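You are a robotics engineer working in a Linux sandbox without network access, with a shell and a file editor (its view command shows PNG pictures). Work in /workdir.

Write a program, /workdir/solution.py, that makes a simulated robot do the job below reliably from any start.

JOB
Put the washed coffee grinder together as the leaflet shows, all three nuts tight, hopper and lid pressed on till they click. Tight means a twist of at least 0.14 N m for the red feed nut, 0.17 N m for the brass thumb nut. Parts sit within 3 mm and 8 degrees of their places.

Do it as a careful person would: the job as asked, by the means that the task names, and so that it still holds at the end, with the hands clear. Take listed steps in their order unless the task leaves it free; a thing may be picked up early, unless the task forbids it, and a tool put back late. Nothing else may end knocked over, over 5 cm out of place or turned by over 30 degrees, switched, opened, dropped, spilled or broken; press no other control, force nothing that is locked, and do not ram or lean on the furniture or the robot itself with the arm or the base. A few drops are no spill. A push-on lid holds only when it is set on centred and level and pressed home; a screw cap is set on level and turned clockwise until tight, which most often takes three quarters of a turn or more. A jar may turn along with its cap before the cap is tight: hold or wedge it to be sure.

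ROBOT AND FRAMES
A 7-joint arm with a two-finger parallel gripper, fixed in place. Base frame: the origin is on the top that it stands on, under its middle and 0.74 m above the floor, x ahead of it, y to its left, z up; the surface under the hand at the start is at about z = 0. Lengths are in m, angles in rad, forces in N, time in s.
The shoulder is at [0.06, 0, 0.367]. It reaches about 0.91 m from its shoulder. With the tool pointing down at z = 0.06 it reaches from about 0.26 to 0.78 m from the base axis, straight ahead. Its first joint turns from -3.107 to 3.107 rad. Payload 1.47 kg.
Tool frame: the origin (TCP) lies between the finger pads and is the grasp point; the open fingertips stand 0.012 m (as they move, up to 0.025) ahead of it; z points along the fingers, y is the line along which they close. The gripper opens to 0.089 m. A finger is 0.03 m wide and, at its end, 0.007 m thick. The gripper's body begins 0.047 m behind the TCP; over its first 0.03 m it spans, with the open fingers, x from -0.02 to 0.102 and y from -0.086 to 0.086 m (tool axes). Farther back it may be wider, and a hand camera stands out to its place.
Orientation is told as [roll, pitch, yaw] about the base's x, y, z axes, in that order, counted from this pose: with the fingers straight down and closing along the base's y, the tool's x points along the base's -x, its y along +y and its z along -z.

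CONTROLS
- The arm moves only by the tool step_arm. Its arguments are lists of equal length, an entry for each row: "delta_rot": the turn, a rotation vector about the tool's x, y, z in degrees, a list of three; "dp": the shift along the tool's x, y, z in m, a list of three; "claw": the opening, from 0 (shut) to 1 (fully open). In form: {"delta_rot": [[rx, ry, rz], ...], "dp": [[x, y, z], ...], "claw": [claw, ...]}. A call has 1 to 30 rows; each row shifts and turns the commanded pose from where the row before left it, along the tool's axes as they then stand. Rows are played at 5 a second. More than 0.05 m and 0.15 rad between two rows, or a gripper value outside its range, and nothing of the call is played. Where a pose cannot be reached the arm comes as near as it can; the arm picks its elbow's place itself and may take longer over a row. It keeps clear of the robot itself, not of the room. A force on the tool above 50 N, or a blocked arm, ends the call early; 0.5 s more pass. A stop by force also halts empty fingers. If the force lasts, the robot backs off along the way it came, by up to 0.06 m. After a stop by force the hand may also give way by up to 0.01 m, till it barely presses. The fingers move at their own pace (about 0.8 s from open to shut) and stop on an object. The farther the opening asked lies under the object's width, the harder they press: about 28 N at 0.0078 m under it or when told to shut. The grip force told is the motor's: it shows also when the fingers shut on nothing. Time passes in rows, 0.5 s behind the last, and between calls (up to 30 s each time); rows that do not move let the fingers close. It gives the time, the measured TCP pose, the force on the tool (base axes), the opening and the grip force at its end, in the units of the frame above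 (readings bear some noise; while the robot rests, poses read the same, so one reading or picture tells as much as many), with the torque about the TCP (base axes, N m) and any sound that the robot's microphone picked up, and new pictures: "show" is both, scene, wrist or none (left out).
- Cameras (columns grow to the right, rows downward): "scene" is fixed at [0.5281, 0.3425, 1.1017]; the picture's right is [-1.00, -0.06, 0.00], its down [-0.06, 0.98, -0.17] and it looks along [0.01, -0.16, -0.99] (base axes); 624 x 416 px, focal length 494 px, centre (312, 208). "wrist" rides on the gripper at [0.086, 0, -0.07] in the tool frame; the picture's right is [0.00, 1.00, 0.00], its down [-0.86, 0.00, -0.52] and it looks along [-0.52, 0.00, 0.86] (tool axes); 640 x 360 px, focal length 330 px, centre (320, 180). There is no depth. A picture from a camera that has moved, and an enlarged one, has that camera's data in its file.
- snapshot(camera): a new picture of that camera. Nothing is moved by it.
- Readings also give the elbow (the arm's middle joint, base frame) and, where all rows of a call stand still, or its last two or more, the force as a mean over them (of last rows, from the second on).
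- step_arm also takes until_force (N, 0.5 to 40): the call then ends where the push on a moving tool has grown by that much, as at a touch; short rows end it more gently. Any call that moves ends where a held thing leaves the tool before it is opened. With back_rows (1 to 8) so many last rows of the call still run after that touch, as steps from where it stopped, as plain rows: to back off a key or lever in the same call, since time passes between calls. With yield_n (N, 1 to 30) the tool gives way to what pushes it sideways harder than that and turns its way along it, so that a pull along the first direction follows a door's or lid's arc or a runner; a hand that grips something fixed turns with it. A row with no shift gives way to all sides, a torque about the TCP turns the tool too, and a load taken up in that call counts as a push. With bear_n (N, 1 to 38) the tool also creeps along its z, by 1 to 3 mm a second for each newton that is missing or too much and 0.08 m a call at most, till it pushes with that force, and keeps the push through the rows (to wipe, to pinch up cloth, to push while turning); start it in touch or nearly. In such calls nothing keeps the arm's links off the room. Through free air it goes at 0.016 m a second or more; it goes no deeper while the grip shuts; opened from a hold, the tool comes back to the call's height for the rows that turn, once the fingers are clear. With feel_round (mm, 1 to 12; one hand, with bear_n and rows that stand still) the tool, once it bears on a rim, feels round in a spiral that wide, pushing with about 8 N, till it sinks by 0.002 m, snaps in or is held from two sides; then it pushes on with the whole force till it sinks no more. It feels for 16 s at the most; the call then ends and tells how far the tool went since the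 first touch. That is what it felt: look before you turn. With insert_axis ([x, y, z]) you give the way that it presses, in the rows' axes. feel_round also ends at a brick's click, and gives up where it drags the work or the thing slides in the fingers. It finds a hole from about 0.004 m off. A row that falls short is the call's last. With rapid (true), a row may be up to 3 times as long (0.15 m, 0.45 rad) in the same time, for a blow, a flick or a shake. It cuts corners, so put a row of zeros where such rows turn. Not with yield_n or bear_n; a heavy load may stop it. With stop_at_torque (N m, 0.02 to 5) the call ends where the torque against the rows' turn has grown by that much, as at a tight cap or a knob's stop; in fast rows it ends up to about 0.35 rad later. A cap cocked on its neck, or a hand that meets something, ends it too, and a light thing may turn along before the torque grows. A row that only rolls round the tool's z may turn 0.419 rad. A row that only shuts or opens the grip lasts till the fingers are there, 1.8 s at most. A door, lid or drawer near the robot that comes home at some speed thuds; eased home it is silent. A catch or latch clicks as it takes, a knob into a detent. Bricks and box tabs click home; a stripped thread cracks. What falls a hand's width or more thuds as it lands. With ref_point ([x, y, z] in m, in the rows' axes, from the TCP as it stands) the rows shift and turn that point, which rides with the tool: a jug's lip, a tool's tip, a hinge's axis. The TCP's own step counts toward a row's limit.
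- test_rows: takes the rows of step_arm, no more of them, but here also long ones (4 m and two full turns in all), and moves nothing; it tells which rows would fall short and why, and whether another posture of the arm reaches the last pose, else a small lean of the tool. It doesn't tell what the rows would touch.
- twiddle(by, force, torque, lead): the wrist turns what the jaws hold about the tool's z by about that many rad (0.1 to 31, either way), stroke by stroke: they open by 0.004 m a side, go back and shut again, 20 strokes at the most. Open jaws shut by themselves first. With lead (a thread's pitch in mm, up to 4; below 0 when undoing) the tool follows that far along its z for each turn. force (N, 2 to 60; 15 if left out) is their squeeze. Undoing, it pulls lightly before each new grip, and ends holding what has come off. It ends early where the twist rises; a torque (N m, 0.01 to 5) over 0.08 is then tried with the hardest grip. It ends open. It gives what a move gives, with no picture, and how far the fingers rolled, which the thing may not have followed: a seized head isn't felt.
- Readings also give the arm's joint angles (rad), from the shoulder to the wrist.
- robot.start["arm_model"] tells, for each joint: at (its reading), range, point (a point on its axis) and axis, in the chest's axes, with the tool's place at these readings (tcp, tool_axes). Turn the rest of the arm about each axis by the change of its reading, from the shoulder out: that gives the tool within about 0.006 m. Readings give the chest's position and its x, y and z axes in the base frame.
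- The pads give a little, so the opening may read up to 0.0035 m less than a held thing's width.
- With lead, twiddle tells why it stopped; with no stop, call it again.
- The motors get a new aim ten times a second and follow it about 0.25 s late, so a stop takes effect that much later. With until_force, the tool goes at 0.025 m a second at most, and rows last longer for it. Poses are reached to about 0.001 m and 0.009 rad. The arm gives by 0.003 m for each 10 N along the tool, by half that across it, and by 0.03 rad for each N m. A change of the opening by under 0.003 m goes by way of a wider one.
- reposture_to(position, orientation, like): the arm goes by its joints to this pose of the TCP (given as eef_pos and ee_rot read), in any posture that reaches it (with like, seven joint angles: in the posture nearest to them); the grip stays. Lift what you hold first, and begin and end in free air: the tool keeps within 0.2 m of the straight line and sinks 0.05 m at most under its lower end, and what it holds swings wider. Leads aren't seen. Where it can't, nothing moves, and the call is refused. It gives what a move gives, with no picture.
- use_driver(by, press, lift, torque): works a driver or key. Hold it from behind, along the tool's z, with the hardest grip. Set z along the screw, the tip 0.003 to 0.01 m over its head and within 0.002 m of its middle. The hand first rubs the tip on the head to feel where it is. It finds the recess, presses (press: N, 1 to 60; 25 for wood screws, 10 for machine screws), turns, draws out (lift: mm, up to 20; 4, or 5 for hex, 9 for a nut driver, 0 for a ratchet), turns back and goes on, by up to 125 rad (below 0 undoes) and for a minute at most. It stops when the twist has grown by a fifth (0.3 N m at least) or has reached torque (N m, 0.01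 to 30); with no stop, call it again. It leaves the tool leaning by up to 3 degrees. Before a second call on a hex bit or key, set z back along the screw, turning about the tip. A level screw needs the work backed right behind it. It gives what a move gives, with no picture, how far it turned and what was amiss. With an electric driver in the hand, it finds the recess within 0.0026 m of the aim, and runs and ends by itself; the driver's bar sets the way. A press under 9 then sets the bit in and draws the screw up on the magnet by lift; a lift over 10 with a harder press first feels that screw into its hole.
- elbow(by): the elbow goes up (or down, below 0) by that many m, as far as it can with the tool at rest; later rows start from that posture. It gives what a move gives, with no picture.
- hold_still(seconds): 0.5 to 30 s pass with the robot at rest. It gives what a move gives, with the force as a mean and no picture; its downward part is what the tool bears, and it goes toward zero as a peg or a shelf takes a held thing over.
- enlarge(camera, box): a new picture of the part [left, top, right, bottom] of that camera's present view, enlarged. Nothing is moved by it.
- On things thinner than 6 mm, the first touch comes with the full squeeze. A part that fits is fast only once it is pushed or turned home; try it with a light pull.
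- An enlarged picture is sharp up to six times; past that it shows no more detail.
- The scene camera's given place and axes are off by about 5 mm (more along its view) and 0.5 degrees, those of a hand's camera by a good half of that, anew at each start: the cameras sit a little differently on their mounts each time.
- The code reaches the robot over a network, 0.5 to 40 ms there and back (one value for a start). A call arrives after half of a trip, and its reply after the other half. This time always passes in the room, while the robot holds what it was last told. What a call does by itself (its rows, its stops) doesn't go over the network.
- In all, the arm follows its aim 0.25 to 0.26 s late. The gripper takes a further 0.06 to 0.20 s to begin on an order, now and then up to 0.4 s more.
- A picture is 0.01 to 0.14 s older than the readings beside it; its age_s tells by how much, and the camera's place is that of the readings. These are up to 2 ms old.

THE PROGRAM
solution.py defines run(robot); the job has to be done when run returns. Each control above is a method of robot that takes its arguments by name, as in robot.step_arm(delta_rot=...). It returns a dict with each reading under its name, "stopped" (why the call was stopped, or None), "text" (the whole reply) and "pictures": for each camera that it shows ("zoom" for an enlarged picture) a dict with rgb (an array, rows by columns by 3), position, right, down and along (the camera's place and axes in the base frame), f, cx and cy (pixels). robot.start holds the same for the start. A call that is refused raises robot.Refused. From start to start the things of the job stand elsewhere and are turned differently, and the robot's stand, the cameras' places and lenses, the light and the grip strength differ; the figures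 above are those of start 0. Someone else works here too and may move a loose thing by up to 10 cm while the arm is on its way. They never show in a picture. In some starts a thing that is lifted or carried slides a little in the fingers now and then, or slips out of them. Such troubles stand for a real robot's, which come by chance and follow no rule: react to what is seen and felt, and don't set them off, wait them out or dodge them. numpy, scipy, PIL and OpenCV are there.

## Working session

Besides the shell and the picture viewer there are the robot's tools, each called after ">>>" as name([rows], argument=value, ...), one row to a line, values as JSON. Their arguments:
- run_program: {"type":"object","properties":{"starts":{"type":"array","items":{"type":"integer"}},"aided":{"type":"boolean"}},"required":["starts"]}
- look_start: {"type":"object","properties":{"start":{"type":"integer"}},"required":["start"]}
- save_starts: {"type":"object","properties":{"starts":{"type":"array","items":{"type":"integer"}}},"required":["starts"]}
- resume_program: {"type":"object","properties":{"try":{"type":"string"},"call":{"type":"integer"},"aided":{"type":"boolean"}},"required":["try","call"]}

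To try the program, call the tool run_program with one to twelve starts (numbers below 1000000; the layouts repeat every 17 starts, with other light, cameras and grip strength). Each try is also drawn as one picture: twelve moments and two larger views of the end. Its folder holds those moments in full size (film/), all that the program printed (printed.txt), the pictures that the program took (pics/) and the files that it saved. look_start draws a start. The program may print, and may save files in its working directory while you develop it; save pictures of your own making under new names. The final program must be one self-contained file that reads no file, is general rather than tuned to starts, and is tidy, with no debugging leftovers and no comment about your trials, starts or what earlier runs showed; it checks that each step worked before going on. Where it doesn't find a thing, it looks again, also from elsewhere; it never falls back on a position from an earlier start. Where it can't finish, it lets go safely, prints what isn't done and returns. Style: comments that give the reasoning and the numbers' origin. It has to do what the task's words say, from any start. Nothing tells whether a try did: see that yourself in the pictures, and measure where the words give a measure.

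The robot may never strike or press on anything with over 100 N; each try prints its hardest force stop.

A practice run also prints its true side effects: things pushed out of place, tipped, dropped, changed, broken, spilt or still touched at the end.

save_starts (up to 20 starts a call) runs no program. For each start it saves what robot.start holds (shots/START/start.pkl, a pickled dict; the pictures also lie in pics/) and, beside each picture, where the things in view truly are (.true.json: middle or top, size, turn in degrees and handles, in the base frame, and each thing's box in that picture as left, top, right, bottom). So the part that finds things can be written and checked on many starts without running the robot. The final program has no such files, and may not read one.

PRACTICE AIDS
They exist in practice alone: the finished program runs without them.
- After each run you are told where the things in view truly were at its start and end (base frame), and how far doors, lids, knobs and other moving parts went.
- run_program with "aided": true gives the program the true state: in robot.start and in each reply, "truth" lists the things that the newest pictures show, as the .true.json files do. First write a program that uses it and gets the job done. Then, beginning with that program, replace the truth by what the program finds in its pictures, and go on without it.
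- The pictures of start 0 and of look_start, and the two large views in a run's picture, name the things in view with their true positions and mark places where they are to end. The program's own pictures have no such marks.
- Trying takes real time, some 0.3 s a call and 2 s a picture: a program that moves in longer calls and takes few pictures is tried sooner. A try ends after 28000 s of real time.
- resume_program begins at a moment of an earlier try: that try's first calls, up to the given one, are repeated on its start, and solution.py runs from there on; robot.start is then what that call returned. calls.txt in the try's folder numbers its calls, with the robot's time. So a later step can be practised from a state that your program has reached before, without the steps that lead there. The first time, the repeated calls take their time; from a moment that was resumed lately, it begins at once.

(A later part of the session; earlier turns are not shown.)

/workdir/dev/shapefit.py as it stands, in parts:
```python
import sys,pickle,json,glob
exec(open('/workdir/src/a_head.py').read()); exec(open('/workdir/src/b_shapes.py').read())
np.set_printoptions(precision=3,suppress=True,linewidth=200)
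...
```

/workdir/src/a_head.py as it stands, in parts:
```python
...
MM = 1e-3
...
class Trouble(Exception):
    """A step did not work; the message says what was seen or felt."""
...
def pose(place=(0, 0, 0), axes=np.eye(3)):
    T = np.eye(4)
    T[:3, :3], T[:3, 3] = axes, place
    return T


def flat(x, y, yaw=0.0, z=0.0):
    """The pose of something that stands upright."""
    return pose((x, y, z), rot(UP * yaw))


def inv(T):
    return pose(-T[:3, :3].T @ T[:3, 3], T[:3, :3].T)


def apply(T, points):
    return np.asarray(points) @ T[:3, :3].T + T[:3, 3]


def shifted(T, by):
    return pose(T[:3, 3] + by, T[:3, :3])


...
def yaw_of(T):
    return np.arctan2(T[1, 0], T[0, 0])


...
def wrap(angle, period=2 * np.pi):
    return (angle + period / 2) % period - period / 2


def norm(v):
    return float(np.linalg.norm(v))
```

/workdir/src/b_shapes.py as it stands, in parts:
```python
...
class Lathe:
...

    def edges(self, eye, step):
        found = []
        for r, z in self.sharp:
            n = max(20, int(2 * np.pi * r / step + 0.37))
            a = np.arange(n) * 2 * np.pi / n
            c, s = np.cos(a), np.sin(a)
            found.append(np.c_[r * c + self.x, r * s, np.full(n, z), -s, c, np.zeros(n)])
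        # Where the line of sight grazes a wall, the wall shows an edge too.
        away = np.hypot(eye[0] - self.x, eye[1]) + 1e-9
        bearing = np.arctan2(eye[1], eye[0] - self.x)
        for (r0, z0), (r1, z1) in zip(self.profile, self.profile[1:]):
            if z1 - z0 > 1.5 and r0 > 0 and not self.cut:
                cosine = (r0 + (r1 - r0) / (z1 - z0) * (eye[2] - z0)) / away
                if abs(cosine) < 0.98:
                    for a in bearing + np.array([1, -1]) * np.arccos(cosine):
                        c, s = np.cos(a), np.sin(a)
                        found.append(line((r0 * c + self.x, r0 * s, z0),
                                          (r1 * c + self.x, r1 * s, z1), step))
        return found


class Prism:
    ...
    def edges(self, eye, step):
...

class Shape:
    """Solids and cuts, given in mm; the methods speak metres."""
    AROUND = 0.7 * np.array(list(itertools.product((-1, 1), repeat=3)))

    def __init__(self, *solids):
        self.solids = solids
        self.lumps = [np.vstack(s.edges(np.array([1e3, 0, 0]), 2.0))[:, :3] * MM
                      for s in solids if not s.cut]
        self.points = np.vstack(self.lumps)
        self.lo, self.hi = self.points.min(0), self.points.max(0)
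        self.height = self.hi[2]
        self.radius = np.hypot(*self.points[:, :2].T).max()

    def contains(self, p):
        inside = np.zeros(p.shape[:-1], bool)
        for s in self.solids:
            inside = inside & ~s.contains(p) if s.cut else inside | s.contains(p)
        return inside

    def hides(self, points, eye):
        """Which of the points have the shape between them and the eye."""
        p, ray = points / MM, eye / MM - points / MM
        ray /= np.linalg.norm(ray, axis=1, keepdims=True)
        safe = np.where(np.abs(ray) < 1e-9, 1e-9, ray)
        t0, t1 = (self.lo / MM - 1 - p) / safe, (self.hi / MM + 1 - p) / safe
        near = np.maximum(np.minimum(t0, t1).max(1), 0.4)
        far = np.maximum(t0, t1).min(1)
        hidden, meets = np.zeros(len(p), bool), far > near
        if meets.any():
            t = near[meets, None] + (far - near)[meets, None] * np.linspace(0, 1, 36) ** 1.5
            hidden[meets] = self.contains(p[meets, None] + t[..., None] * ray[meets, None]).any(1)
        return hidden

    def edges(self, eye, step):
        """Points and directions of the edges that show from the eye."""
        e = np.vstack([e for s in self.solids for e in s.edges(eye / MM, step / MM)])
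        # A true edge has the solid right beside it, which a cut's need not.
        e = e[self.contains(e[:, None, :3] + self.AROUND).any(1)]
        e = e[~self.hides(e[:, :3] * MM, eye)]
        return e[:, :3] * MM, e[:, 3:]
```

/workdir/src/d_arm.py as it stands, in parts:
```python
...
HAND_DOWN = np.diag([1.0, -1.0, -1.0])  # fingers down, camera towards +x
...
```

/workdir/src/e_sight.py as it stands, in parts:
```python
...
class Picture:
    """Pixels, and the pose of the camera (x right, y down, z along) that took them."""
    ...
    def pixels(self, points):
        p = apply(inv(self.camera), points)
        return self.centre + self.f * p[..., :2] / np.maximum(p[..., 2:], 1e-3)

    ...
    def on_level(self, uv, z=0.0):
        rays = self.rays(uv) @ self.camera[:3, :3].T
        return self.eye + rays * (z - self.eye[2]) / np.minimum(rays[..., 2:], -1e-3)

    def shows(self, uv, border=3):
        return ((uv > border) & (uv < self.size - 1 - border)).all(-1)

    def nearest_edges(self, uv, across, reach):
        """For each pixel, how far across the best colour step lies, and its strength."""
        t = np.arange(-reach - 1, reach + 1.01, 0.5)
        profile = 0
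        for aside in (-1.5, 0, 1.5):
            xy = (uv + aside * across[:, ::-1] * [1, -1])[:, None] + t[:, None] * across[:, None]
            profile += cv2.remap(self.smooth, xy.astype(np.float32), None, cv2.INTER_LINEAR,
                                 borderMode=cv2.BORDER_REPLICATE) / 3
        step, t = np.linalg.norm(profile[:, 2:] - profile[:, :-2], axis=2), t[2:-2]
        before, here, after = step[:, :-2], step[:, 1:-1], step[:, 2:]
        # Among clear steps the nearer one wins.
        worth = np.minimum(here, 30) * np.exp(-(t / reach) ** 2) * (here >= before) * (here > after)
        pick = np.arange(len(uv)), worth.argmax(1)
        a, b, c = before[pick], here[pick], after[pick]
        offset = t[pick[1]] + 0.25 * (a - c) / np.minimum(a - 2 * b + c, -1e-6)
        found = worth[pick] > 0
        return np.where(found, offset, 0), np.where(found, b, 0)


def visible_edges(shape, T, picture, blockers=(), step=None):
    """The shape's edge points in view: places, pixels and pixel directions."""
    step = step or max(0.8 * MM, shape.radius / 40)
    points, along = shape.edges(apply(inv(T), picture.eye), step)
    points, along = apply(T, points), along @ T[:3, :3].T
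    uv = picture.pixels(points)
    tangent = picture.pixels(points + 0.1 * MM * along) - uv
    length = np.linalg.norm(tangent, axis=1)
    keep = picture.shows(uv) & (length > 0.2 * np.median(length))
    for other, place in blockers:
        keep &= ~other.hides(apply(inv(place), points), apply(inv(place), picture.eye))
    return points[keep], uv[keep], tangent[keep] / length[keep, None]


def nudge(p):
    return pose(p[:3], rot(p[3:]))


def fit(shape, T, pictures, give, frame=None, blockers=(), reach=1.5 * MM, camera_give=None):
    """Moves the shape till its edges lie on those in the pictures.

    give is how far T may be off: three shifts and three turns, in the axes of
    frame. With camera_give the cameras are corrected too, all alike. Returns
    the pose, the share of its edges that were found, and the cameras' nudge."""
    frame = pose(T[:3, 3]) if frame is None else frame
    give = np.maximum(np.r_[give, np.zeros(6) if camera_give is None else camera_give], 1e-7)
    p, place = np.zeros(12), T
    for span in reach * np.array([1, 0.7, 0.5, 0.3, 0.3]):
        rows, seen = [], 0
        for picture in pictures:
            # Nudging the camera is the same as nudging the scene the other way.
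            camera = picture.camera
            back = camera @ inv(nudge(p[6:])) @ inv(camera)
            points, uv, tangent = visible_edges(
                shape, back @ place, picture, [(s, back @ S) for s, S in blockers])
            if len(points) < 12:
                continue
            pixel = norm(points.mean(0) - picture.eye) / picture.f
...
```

View /tmp/a.png

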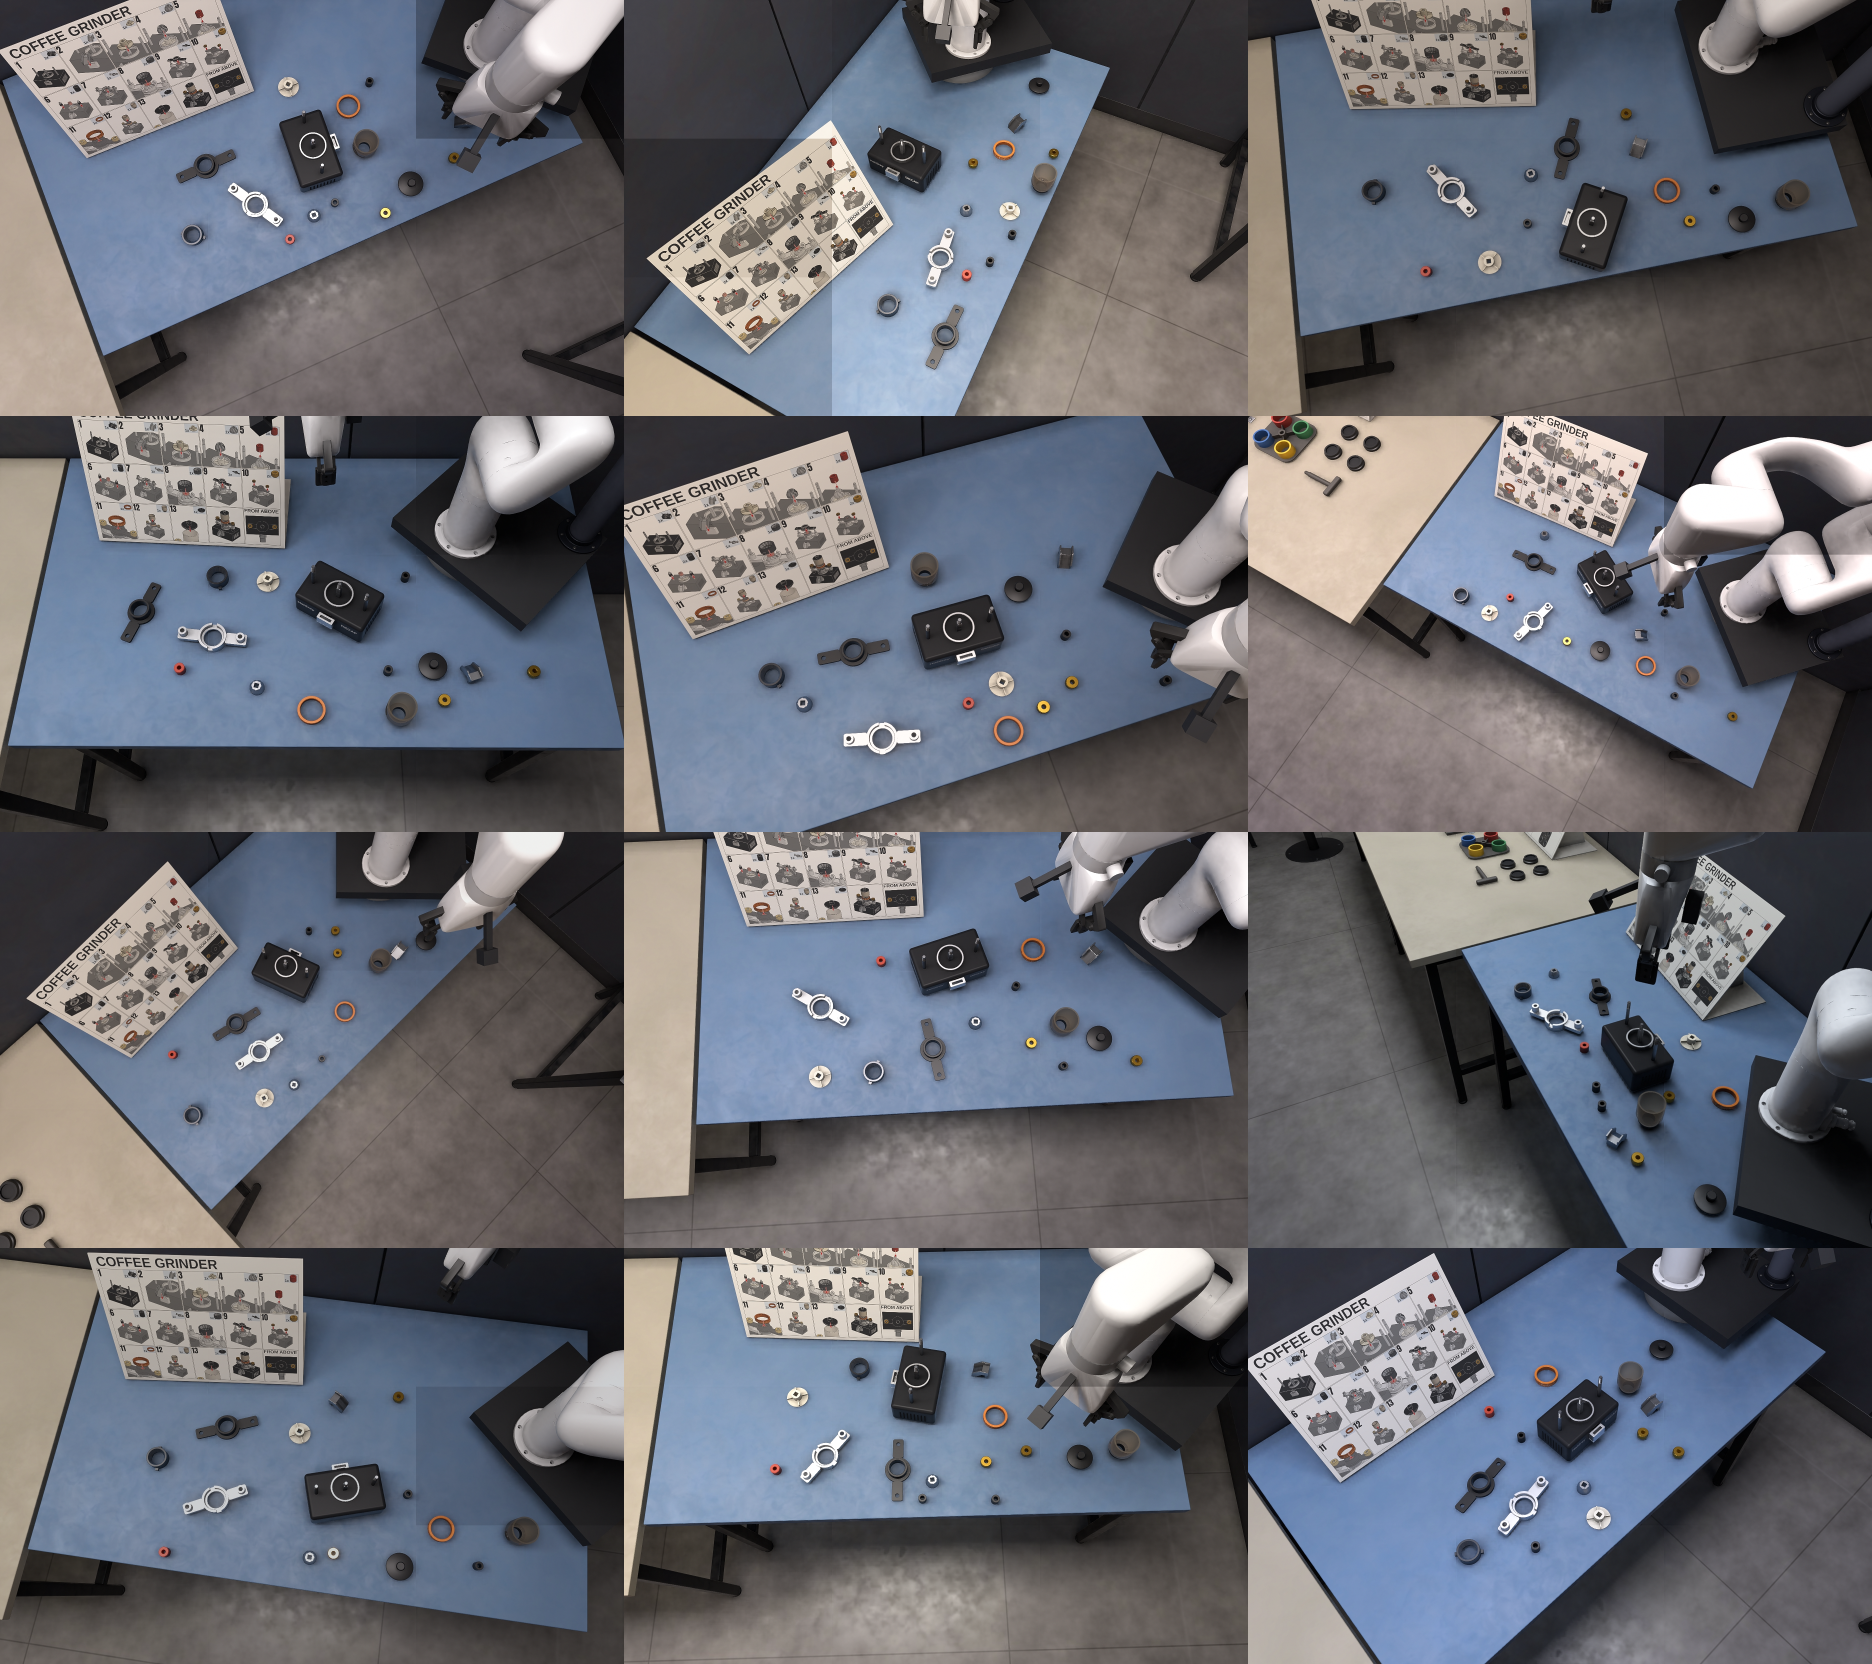

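```bash
cd /workdir; cat > src/g_scan.py <<'E'
# ---------------------------------------------------------------- finding

def blur(image, sigma):
    return cv2.GaussianBlur(image.astype(np.float32), (0, 0), sigma)


def disc(radius):
    return cv2.getStructuringElement(cv2.MORPH_ELLIPSE, (2 * radius + 1,) * 2)


def table_colour(tint):
    """The table is the big blue thing: its log colour, and the pixels like it."""
    blue, bright = tint[..., 2] - tint[..., 0], tint.mean(-1)
    bluish = (blue > 0.17) & (bright > np.log(55))
    if bluish.mean() < 0.02:
        raise Trouble("no table in the picture")
    colour = np.median(tint[bluish], axis=0)
    like = (np.abs(blue - colour[2] + colour[0]) < 0.22) & (np.abs(bright - colour.mean()) < 0.55)
    return colour, like & (blue > 0.1)


class TopView(Picture):
    """A picture redrawn as if its camera looked straight down, with a
    millimetre of the table to each pixel, and what is bare table in it."""
    WAYS = 8  # edge directions told apart

    def __init__(self, source):
        _, like = table_colour(np.log(blur(source.rgb, 1) + 10))
        like = cv2.morphologyEx(like.astype(np.uint8), cv2.MORPH_OPEN, disc(3))
        ground = source.on_level(np.argwhere(like)[::7, ::-1])[:, :2]
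        lo = np.maximum(ground.min(0) - 0.04, [-0.4, -1.0])
        hi = np.minimum(ground.max(0) + 0.04, [1.05, 1.0])
        if (hi - lo).min() < 0.05:
            raise Trouble("no table in the picture")
        x, y = np.meshgrid(np.arange(lo[0], hi[0], MM), np.arange(hi[1], lo[1], -MM))
        uv = source.pixels(np.dstack([x, y, 0 * x])).astype(np.float32)
        rgb = cv2.remap(source.rgb, uv, None, cv2.INTER_LINEAR, borderMode=cv2.BORDER_REPLICATE)
        eye = source.eye
        super().__init__(rgb, pose(eye, HAND_DOWN), eye[2] / MM,
                         ((eye[0] - lo[0]) / MM, (hi[1] - eye[1]) / MM))
        self.source, self.valid = source, source.shows(uv, 1)
        self.find_edges()
        self.find_table()

    def find_edges(self):
        dx, dy = (cv2.Sobel(self.smooth, cv2.CV_32F, *d) / 8 for d in ((1, 0), (0, 1)))
        xx, yy, xy = (dx * dx).sum(2), (dy * dy).sum(2), (dx * dy).sum(2)
        self.slope = np.sqrt(xx + yy)
        across = np.arctan2(2 * xy, xx - yy) / 2
        ridge = self.slope >= 0.97 * blur(self.slope, 1.2)
        strength = np.clip((self.slope - 1.5) / 4, 0, 1) * ridge * self.valid
        self.edge_maps = np.stack([
            (255 * blur(strength * (np.abs(wrap(across - k * np.pi / self.WAYS, np.pi)) < 0.4),
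                        0.6)).astype(np.uint8) for k in range(self.WAYS)])

    def find_table(self):
        tint = np.log(blur(self.rgb, 0.8) + 10)
        _, like = table_colour(np.where(self.valid[..., None], tint, 0))
        like &= self.valid & (self.slope < 4)
        # The light varies over the table, so compare with the table close by.
        small = cv2.resize(np.dstack([tint * like[..., None], like]), None, fx=0.125, fy=0.125,
                           interpolation=cv2.INTER_AREA)
        small = blur(small, 3) + 0.01 * blur(small, 15) + 1e-6 * small.mean((0, 1))
        self.tint = tint - cv2.resize(small[..., :3] / small[..., 3:], tuple(self.size))
        bright = self.tint.mean(2)
        hue = np.linalg.norm(self.tint - bright[..., None], axis=2)
        bare = like & (hue < 0.1) & (bright > -0.35) & (bright < 0.25)
        self.bare = cv2.morphologyEx(bare.astype(np.uint8), cv2.MORPH_OPEN, disc(2)) > 0
        # The table is the hull of its large bare patches.
        _, label, stats, _ = cv2.connectedComponentsWithStats(self.bare.astype(np.uint8))
        area = np.r_[0, stats[1:, cv2.CC_STAT_AREA]]
        self.table = np.zeros(bare.shape, np.uint8)
        if area.max() > 0:
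            hull = cv2.convexHull(cv2.findNonZero((area > area.max() / 8)[label].astype(np.uint8)))
            cv2.fillConvexPoly(self.table, hull, 1)
        self.table = (self.table > 0) & self.valid
        # Rings show the table through their middle; 50 mm across at the most.
        self.covered = self.table & (area < 2200)[label]

    def spots(self):
        """Middles and radii of the round patches that cover the table."""
        depth = cv2.distanceTransform(self.covered.astype(np.uint8), cv2.DIST_L2, 5)
        peaks = np.argwhere((depth >= cv2.dilate(depth, disc(4))) & (depth > 5) & (depth < 95))
        found = []
        for v, u in sorted(peaks.tolist(), key=lambda p: -depth[p[0], p[1]]):
            if all(np.hypot(u - a, v - b) > 0.8 * r for a, b, r in found):
                found.append((u, v, depth[v, u]))
        return found

    def slide(self, shape, T, reach):
        """The best shift of up to reach pixels for the shape's edges, and its worth."""
        _, uv, tangent = visible_edges(shape, T, self, step=max(1.5 * MM, shape.radius / 15))
        if len(uv) < 12:
            return 0.0, T
        way = np.round(np.arctan2(tangent[:, 0], -tangent[:, 1]) * self.WAYS / np.pi).astype(int)
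        span = np.arange(-reach, reach + 1)
        u, v = (np.clip(np.round(uv[:, i, None]).astype(int) + span, 0, self.size[i] - 1)
                for i in (0, 1))
        worth = self.edge_maps[way[:, None, None] % self.WAYS, v[:, :, None], u[:, None, :]].mean(0)
        row, col = np.unravel_index(worth.argmax(), worth.shape)
        lifted = 1 - shape.height / 2 / self.eye[2]  # what is nearer the eye moves faster
        return worth.max() / 255, shifted(T, np.array([span[col], -span[row], 0]) * MM * lifted)

    def outline(self, shape, T):
        """A window of the picture and the shape's silhouette in it."""
        uv = self.pixels(apply(T, shape.points))
        lo = np.clip(uv.min(0) - 9, 0, self.size - 1).astype(int)
        hi = np.clip(uv.max(0) + 9, lo + 1, self.size).astype(int)
        mask = np.zeros((hi - lo)[::-1], np.uint8)
        for lump in shape.lumps:
            corners = np.round(self.pixels(apply(T, lump)) - lo).astype(np.int32)
            cv2.fillConvexPoly(mask, cv2.convexHull(corners), 1)
        return np.s_[lo[1]:hi[1], lo[0]:hi[0]], mask

    def judge(self, shape, T):
        """How much of the silhouette is covered, how much of a band round it
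        is bare, and the colour inside, against the table's."""
        window, mask = self.outline(shape, T)
        band = cv2.dilate(mask, disc(7)) > cv2.dilate(mask, disc(3))
        inside = (mask > 0) & ~self.bare[window]
        if not inside.any():
            return 0.0, 0.0, np.zeros(3)
        table = self.table[window]
        covered = (self.covered[window] | ~table)[mask > 0].mean()
        bare = (self.bare[window] + 0.6 * ~table)[band].mean()
        return covered, bare, np.median(self.tint[window][inside], axis=0)


E
cat > dev/common.py <<'E'
import sys,pickle,json,glob,time,os
for f in ('a_head','b_shapes','c_parts','d_arm','e_sight','g_scan'): exec(open(f'/workdir/src/{f}.py').read())
from PIL import Image
np.set_printoptions(precision=3,suppress=True,linewidth=200)
def mosaic(s):
    L=pickle.load(open(f'/workdir/runs/008_start{s}/log.pkl','rb'))
    whole=pickle.load(open(f'/workdir/shots/{s}/start.pkl','rb'))['pictures']['scene']
    m=[p['rgb'].astype('f4') for p in L['mosaic']]
    for k in range(9):
        j,i=divmod(k,3); ref=cv2.resize(whole['rgb'],(1872,1248))[416*j:416*j+416,624*i:624*i+624]
        m[k]=m[k]*np.median((ref+1.)/(m[k]+1))
    rgb=np.clip(np.vstack([np.hstack(m[i:i+3]) for i in (0,3,6)]),0,255).astype('u1')
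    P=Picture.of(whole); return Picture(rgb,P.camera,P.f*3,(P.centre+.5)*3-.5),[Picture.of(w[2]) for w in L['wrist']]
def truth(s):
    T=json.load(open(f'/workdir/shots/{s}/pics/000_scene.true.json'))['things']
    ex={1:[('grounds chute',.209,.013,16),('brass thumb nut',.3,.02,147),('leaflet',.392,-.691,134)],7:[('spacer sleeve',.235,.06,4)],10:[('leaflet',.352,-.614,138)],11:[('leaflet',.455,-.656,136)],13:[('leaflet',.469,-.637,141)]}
    return [(t['name'],t['centre'][0],t['centre'][1],t['yaw']) for t in T]+ex.get(s,[])
def tile(ims,cols,out='/tmp/a.png',size=None):
    H=max(i.shape[0] for i in ims);W=max(i.shape[1] for i in ims)
    ims=[np.pad(i,((0,H-i.shape[0]),(0,W-i.shape[1]),(0,0))) for i in ims]
    while len(ims)%cols: ims.append(ims[0]*0)
    im=np.vstack([np.hstack(ims[i:i+cols]) for i in range(0,len(ims),cols)])
    if size: k=size/im.shape[1]; im=cv2.resize(im,None,fx=k,fy=k,interpolation=cv2.INTER_AREA)
    Image.fromarray(im).save(out)
def draw(pic,things,scale=1,gamma=0.75):
    im=cv2.resize(pic.rgb,None,fx=scale,fy=scale,interpolation=cv2.INTER_CUBIC); im=(255*(im/255.)**gamma).astype('u1')
    for shape,T,*bl in things:
        _,uv,_=visible_edges(shape,T,pic,*bl)
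        for u in (uv+.5)*scale-.5: cv2.circle(im,(int(u[0]*16),int(u[1]*16)),12,(0,255,0),-1,cv2.LINE_AA,4)
    return im
STARTS=(1,2,3,4,7,8,10,11,12,13,14,16)
E
cat > /tmp/t.py <<'E'
exec(open('/workdir/dev/common.py').read())
ims=[]
for s in (2,8,12):
    m,w=mosaic(s)
    for p in (m,w[1]):
        t=time.time(); v=TopView(p); sp=v.spots(); print(s,v.size,time.time()-t,len(sp))
        im=v.rgb.copy(); im[v.covered]=im[v.covered]*0.5+np.array([127,0,0]); im[~v.table]//=2
        for u,vv,r in sp: cv2.circle(im,(u,vv),int(r),(0,255,0),2)
        ims.append(im)
tile(ims[::2]+ims[1::2],3,size=2000)
E
export OMP_NUM_THREADS=1; python3 /tmp/t.py
```

```text
2 [1311 1412] 1.9859669208526611 23
2 [872 889] 0.6166529655456543 15
8 [1389 1411] 1.866443157196045 32
8 [769 839] 0.5550112724304199 19
12 [1174 1336] 1.5012688636779785 55
12 [745 905] 0.5728714466094971 39
```

View /tmp/a.png

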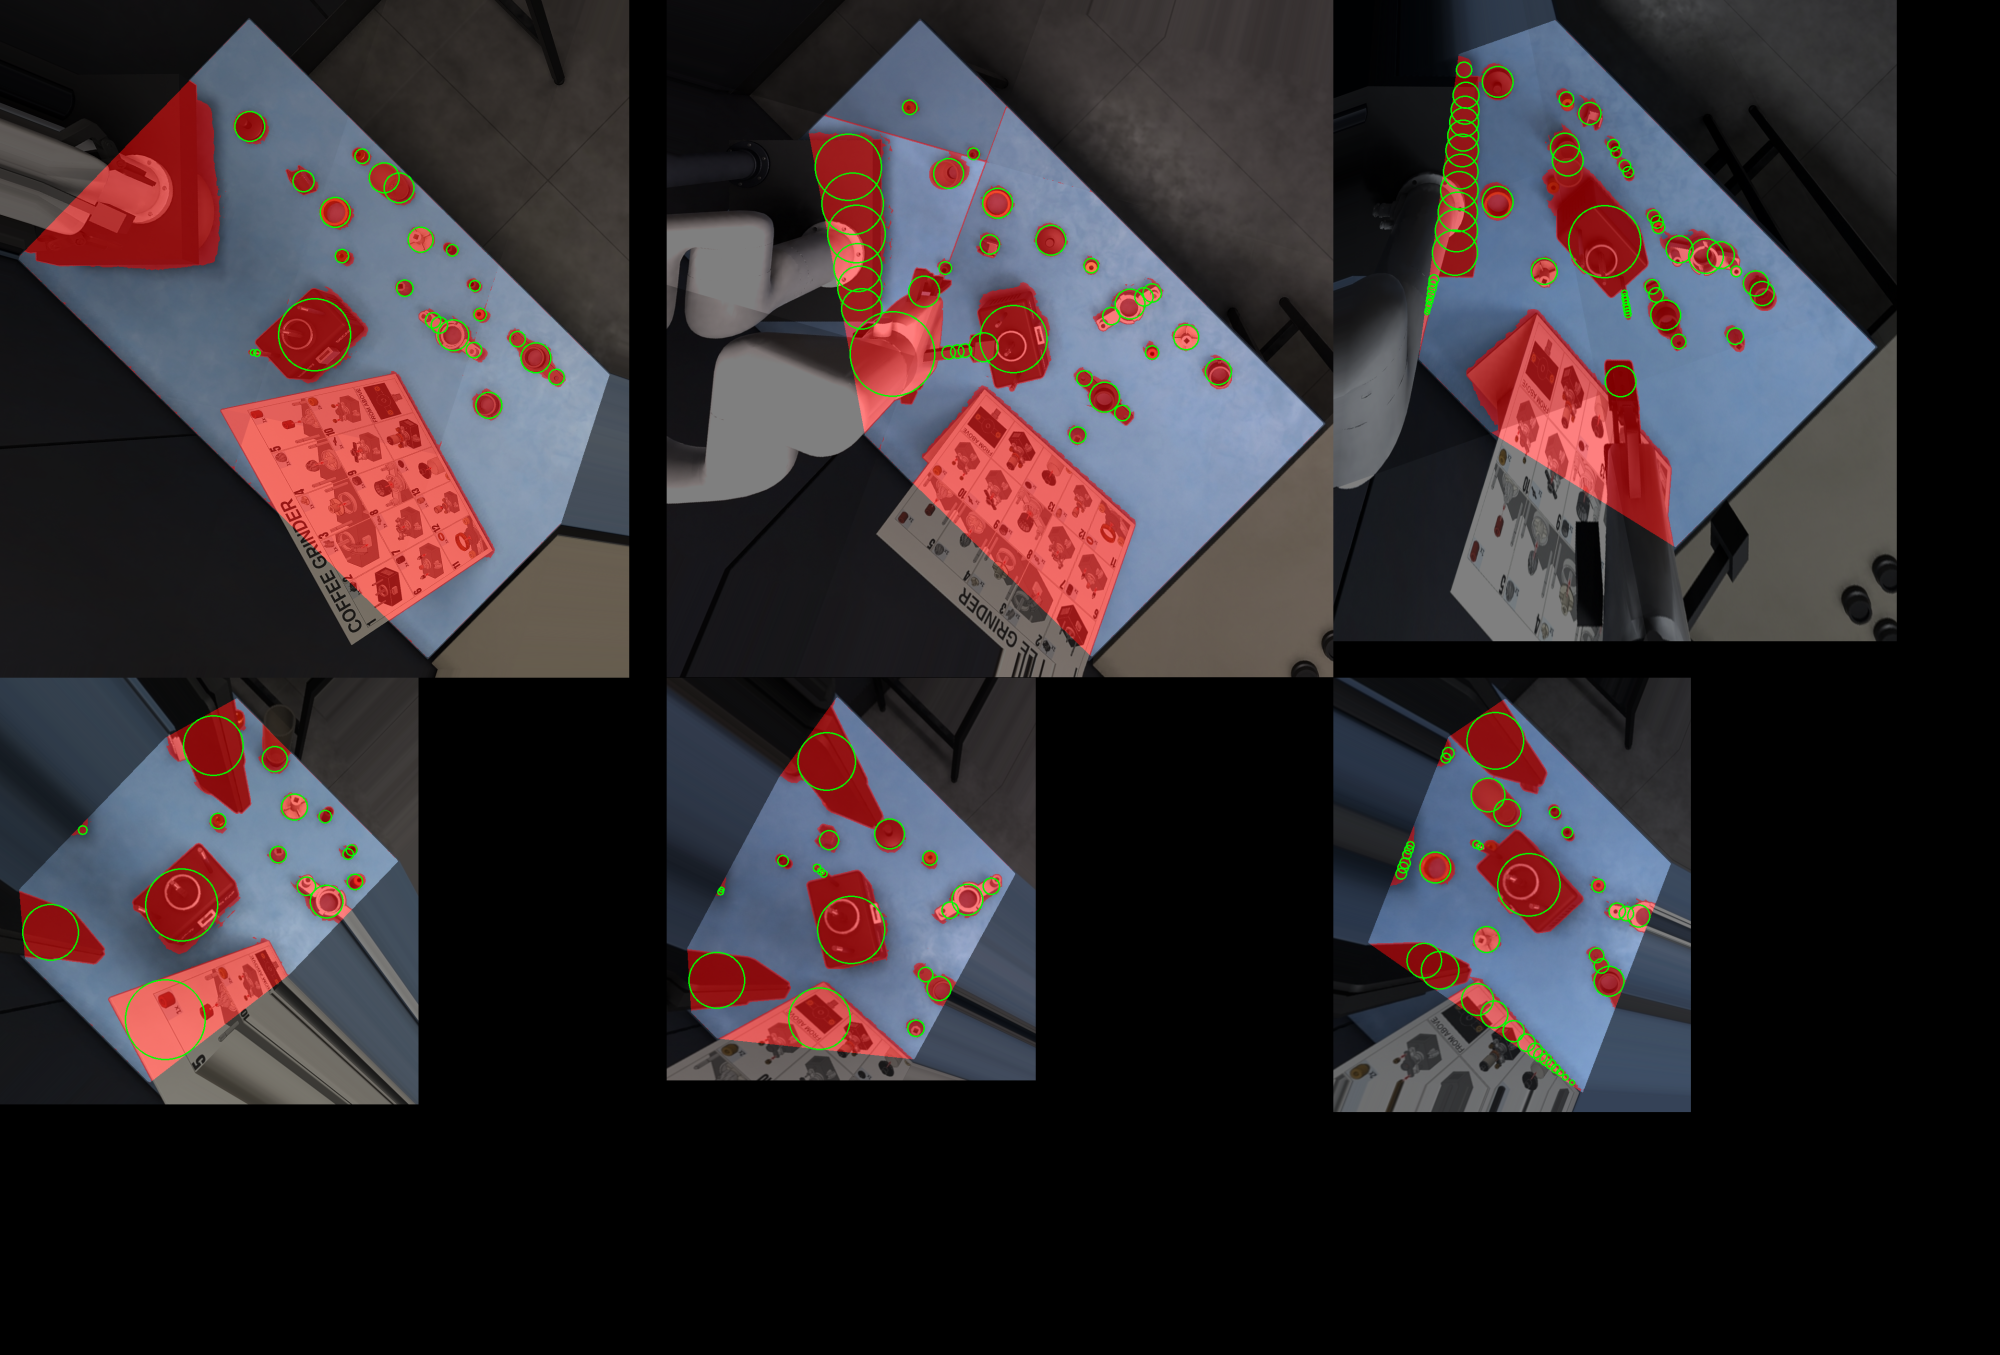

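```bash
cd /workdir; python3 - <<'E'
s=open('src/b_shapes.py').read()
s=s.replace('''        self.radius = np.hypot(*self.points[:, :2].T).max()
''','''        self.radius = np.hypot(*self.points[:, :2].T).max()
        self.sketches = {}
''')
s=s.rstrip('\n')+'''

    def sketch(self, eye):
        """Fewer edges, as seen from about that way, kept for the next search."""
        way = tuple(np.round(6 * eye / norm(eye)))
        if way not in self.sketches:
            self.sketches[way] = self.edges(np.array(way) / 10, max(2 * MM, self.radius / 15))
        return self.sketches[way]


'''
open('src/b_shapes.py','w').write(s)
s=open('src/e_sight.py').read()
s=s.replace('''def visible_edges(shape, T, picture, blockers=(), step=None):
    """The shape's edge points in view: places, pixels and pixel directions."""
    step = step or max(0.8 * MM, shape.radius / 40)
    points, along = shape.edges(apply(inv(T), picture.eye), step)
''','''def visible_edges(shape, T, picture, blockers=(), rough=False):
    """The shape's edge points in view: places, pixels and pixel directions."""
    eye = apply(inv(T), picture.eye)
    step = max(0.8 * MM, shape.radius / 50)
    points, along = shape.sketch(eye) if rough else shape.edges(eye, step)
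''')
open('src/e_sight.py','w').write(s)
s=open('src/g_scan.py').read()
s=s.replace("step=max(1.5 * MM, shape.radius / 15))","rough=True)")
open('src/g_scan.py','w').write(s)
E
cat > /tmp/t2.py <<'E'
exec(open('/workdir/dev/common.py').read())
K={'grinder base':(BASE,62,2*np.pi),'grounds chute':(CHUTE,17,2*np.pi),'grounds sweeper':(SWEEPER,25,np.pi/2),'cone burr':(CONE,15,np.pi/2),'red feed nut':(RED_NUT,11,0),'spacer sleeve':(SLEEVE,9,0),'burr carrier':(CARRIER,29,np.pi),'ring burr':(RING_BURR,23,np.pi),'throat plate':(PLATE,29,np.pi),'brass thumb nut':(BRASS_NUT,12.4,0),'orange scale ring':(SCALE_RING,28,0),'bean hopper':(HOPPER,28,0),'grinder lid':(LID,29,0)}
out=[]
for s in STARTS[int(sys.argv[1])::2]:
    m,w=mosaic(s); tr=truth(s)
    for pi,p in enumerate([m]+w):
        t=time.time()
        try: v=TopView(p)
        except Trouble as e: print(s,pi,e); continue
        for si,(u,vv,r) in enumerate(v.spots()):
            for n,(sh,core,per) in K.items():
                if not 0.5*core<r<1.4*core+6: continue
                c=v.on_level((u,vv),min(sh.height/2,0.035))
                yaws=np.arange(0,per+1e-6,np.clip(3*MM/sh.radius,0.05,0.2))
                e,T=max((v.slide(sh,flat(c[0],c[1],y),int(4+0.55*min(core,45))) for y in yaws),key=lambda a:a[0])
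                T,q,_=fit(sh,T,[p],[.003,.003,0,0,0,0.1*(per>0)],reach=2*MM)
                cov,bare,col=v.judge(sh,T)
                ok=[t for t in tr if t[0]==n and np.hypot(t[1]-T[0,3],t[2]-T[1,3])<0.025]
                dy=np.degrees(wrap(yaw_of(T)-np.radians(ok[0][3]),per)) if ok and per else 0
                out.append(dict(s=s,pi=pi,si=si,n=n,r=r,e=e,q=q,cov=cov,bare=bare,col=col,ok=bool(ok),dy=dy,T=T,d=(T[:2,3]-ok[0][1:3]) if ok else None))
        print(s,pi,round(time.time()-t,1),end='; ',flush=True)
pickle.dump(out,open(f'/tmp/cand{sys.argv[1]}.pkl','wb'))
E
export OMP_NUM_THREADS=1; (timeout 560 python3 /tmp/t2.py 0 & timeout 560 python3 /tmp/t2.py 1; wait)
```

```text
2 0 58.4; 1 0 63.6; 2 1 25.7; 1 1 22.0; 2 2 18.3; 1 2 34.2; 2 3 27.6; 1 3 57.0; 2 4 48.4; 4 0 67.7; 1 4 73.1; 4 1 29.5; 3 0 68.4; 4 2 54.4; 3 1 56.5; 4 3 49.1; 3 2 68.4; 4 4 85.2; 3 3 66.9; 8 0 85.9; 3 4 46.8; 
```

```bash
cd /workdir; export OMP_NUM_THREADS=1; sed -e 's/for s in STARTS\[int(sys.argv\[1\])::2\]/for s in (2,)/; s/enumerate(\[m\]+w)/enumerate([m])/' /tmp/t2.py > /tmp/t3.py; python3 -m cProfile -s tottime /tmp/t3.py 9 | head -25
```

```text
2 0 79.4;          6648570 function calls (6582083 primitive calls) in 81.572 seconds

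   Ordered by: internal time

   ncalls  tottime  percall  cumtime  percall filename:lineno(function)
     4780   30.634    0.006   48.917    0.010 <string>:90(slide)
    10758    5.249    0.000    7.159    0.001 <string>:12(contains)
    47072    4.557    0.000    4.557    0.000 {method 'reduce' of 'numpy.ufunc' objects}
     1454    2.881    0.002   12.326    0.008 <string>:119(hides)
     5170    2.817    0.001    6.116    0.001 <string>:46(contains)
    83278    2.438    0.000    3.387    0.000 _index_tricks_impl.py:344(__getitem__)
      990    1.711    0.002    2.886    0.003 <string>:38(nearest_edges)
    43021    1.597    0.000    5.564    0.000 <string>:26(line)
    32662    1.381    0.000    1.513    0.000 _methods.py:98(_clip)
      198    1.279    0.006   26.416    0.133 <string>:76(fit)
     5770    1.086    0.000   32.012    0.006 <string>:57(visible_edges)
     5588    1.027    0.000    4.916    0.001 <string>:78(contains)
    26381    0.993    0.000    1.007    0.000 <string>:44(apply)
    53200    0.959    0.000    0.959    0.000 {method 'astype' of 'numpy.ndarray' objects}
    64956    0.876    0.000    1.914    0.000 _linalg.py:2623(norm)
     2971    0.815    0.000    0.815    0.000 {remap}
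    43021    0.734    0.000    1.277    0.000 _shape_base_impl.py:1211(tile)
     1454    0.733    0.001   26.251    0.018 <string>:133(edges)
     2602    0.721    0.000    2.712    0.001 <string>:50(edges)
    14340    0.689    0.000    1.575    0.000 <string>:97(<genexpr>)
```

```bash
cd /workdir; python3 - <<'E'
s=open('src/b_shapes.py').read()
s=s.replace('''    def edges(self, eye, step):
        found = []
        for r, z in self.sharp:''','''    def creases(self, step):
        found = []
        for r, z in self.sharp:''')
s=s.replace('''        # Where the line of sight grazes a wall, the wall shows an edge too.
        away =''','''        return found

    def contours(self, eye, step):
        """Where the line of sight grazes a wall, the wall shows an edge too."""
        found = []
        away =''')
s=s.replace('''    def edges(self, eye, step):
        back, found''','''    def contours(self, eye, step):
        return []

    def creases(self, step):
        back, found''')
s=s[:s.index('class Shape:')]+'''class Shape:
    """Solids and cuts, given in mm; the methods speak metres."""

    def __init__(self, *solids):
        self.solids = solids
        self.lumps = [np.vstack(s.creases(4.0) + s.contours(np.array([1e3, 0, 0]), 4.0))[:, :3] * MM
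                      for s in solids if not s.cut]
        self.points = np.vstack(self.lumps)
        self.lo, self.hi = self.points.min(0), self.points.max(0)
        self.height = self.hi[2]
        self.radius = np.hypot(*self.points[:, :2].T).max()
        self.step = max(0.8, self.radius / MM / 50)
        edges = np.vstack([e for s in solids for e in s.creases(self.step)])
        # A true edge has the solid right beside it, which a cut's need not.
        around = 0.7 * np.array(list(itertools.product((-1, 1), repeat=3)))
        self.creases = edges[self.contains(edges[:, None, :3] + around).any(1)]
        self.sketches = {}

    def contains(self, p):
        inside = np.zeros(p.shape[:-1], bool)
        for s in self.solids:
            inside = inside & ~s.contains(p) if s.cut else inside | s.contains(p)
        return inside

    def hides(self, points, eye):
        """Which of the points have the shape between them and the eye."""
        p, ray = points / MM, eye / MM - points / MM
        ray /= np.linalg.norm(ray, axis=1, keepdims=True)
        safe = np.where(np.abs(ray) < 1e-9, 1e-9, ray)
        t0, t1 = (self.lo / MM - 1 - p) / safe, (self.hi / MM + 1 - p) / safe
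        near = np.maximum(np.minimum(t0, t1).max(1), 0.4)
        far = np.maximum(t0, t1).min(1)
        hidden, meets = np.zeros(len(p), bool), far > near
        if meets.any():
            t = near[meets, None] + (far - near)[meets, None] * np.linspace(0, 1, 36) ** 1.5
            hidden[meets] = self.contains(p[meets, None] + t[..., None] * ray[meets, None]).any(1)
        return hidden

    def edges(self, eye, most=2000):
        """Points and directions of the edges that show from the eye."""
        e = np.vstack([self.creases]
                      + [e for s in self.solids for e in s.contours(eye / MM, self.step)])
        e = e[::1 + len(e) // most]
        e = e[~self.hides(e[:, :3] * MM, eye)]
        return e[:, :3] * MM, e[:, 3:]

    def sketch(self, eye):
        """Fewer edges, as seen from about that way, kept for the next search."""
        way = tuple(np.round(5 * eye / norm(eye)))
        if way not in self.sketches:
            self.sketches[way] = self.edges(np.array(way) / 8, most=280)
        return self.sketches[way]


'''
open('src/b_shapes.py','w').write(s)
s=open('src/e_sight.py').read()
s=s[:s.index('def visible_edges')]+'''    def trace(self, T, edges):
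        """For edges of a thing at T: the places, pixels and pixel directions
        of those in view."""
        points = apply(T, edges[0])
        uv = self.pixels(points)
        tangent = self.pixels(points + 0.1 * MM * edges[1] @ T[:3, :3].T) - uv
        length = np.linalg.norm(tangent, axis=1)
        keep = self.shows(uv) & (length > 0.2 * length.max(initial=0))
        return points[keep], uv[keep], tangent[keep] / length[keep, None]


def unblocked_edges(shape, T, eye, blockers):
    points, along = shape.edges(apply(inv(T), eye))
    keep = np.ones(len(points), bool)
    for other, place in blockers:
        keep &= ~other.hides(apply(inv(place) @ T, points), apply(inv(place), eye))
    return points[keep], along[keep]


'''+s[s.index('def nudge'):]
s=s.replace('''    for span in reach * np.array([1, 0.7, 0.5, 0.3, 0.3]):
        rows, seen = [], 0
        for picture in pictures:''','''    models = [unblocked_edges(shape, T, picture.eye, blockers) for picture in pictures]
    for span in reach * np.array([1, 0.7, 0.5, 0.3, 0.3]):
        rows, seen = [], 0
        for picture, edges in zip(pictures, models):''')
s=s.replace('''visible_edges(
                shape, back @ place, picture, [(s, back @ S) for s, S in blockers])''','picture.trace(back @ place, edges)')
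s=s.replace('''        return np.where(found, offset, 0), np.where(found, b, 0)


''','''        return np.where(found, offset, 0), np.where(found, b, 0)

''')
open('src/e_sight.py','w').write(s)
s=open('src/g_scan.py').read()
s=s.replace("visible_edges(shape, T, self, rough=True)","self.trace(T, shape.sketch(apply(inv(T), self.eye)))")
a=s.index("        span = np.arange(-reach"); b=s.index("        row, col = np.unravel")
s=s[:a]+'''        windows = np.lib.stride_tricks.sliding_window_view(
            self.edge_maps, (2 * reach + 1,) * 2, axis=(1, 2))
        u, v = (np.round(uv).astype(int) + self.MARGIN - reach).T
        worth = windows[way % self.WAYS, v, u].sum(0, dtype=np.uint16) / len(uv)
'''+s[b:]
s=s.replace("np.array([span[col], -span[row], 0])","np.array([col - reach, reach - row, 0])").replace("worth.max() / 255","worth.max() / 100").replace("(255 * blur(strength","(100 * blur(strength")
s=s.replace('''for k in range(self.WAYS)])
''','''for k in range(self.WAYS)])
        self.edge_maps = np.pad(self.edge_maps, [(0,), (self.MARGIN,), (self.MARGIN,)])
''').replace('''    WAYS = 8  # edge directions told apart
''','''    WAYS = 8  # edge directions told apart
    MARGIN = 40  # the farthest that a search slides, in pixels
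''')
open('src/g_scan.py','w').write(s)
s=open('dev/common.py').read()
s=s.replace("visible_edges(shape,T,pic,*bl)","pic.trace(T,unblocked_edges(shape,T,pic.eye,bl[0] if bl else []))")
open('dev/common.py','w').write(s)
s=open('/tmp/t2.py').read()
s=s.replace("""            for n,(sh,core,per) in K.items():""","""            a=np.arange(0,6.28,0.1); ring=np.clip(np.c_[u+(1.3*r+10)*np.cos(a),vv+(1.3*r+10)*np.sin(a)],0,v.size-1).astype(int)
            ringbare=v.bare[ring[:,1],ring[:,0]].mean()
            if ringbare<0.2: continue
            for n,(sh,core,per) in K.items():""").replace("dict(s=s,","dict(ringbare=ringbare,s=s,")
s=s.replace("                T,q,_=fit(","                if e<0.12: continue\n                T,q,_=fit(")
open('/tmp/t2.py','w').write(s)
E
export OMP_NUM_THREADS=1; sed -e 's/for s in STARTS\[int(sys.argv\[1\])::2\]/for s in (2,)/; s/enumerate(\[m\]+w)/enumerate([m])/' /tmp/t2.py > /tmp/t3.py; python3 -m cProfile -s tottime /tmp/t3.py 9 | head -18
```

```text
2 0 20.0;          2124920 function calls (2102658 primitive calls) in 22.574 seconds

   Ordered by: internal time

   ncalls  tottime  percall  cumtime  percall filename:lineno(function)
     4780    2.002    0.000    8.150    0.002 <string>:92(slide)
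    38950    1.801    0.000    1.801    0.000 {method 'reduce' of 'numpy.ufunc' objects}
      885    1.514    0.002    2.562    0.003 <string>:38(nearest_edges)
      177    1.099    0.006    8.340    0.047 <string>:79(fit)
     2031    0.940    0.000    1.322    0.001 <string>:12(contains)
    24867    0.789    0.000    0.799    0.000 <string>:44(apply)
     5665    0.740    0.000    2.687    0.000 <string>:56(trace)
     2656    0.734    0.000    0.734    0.000 {remap}
      491    0.668    0.001    2.796    0.006 <string>:130(hides)
    11903    0.560    0.000    1.370    0.000 <string>:22(pixels)
      917    0.511    0.001    1.093    0.001 <string>:46(contains)
     6729    0.443    0.000    0.808    0.000 <string>:18(rot)
    22709    0.394    0.000    1.023    0.000 _linalg.py:2623(norm)
```

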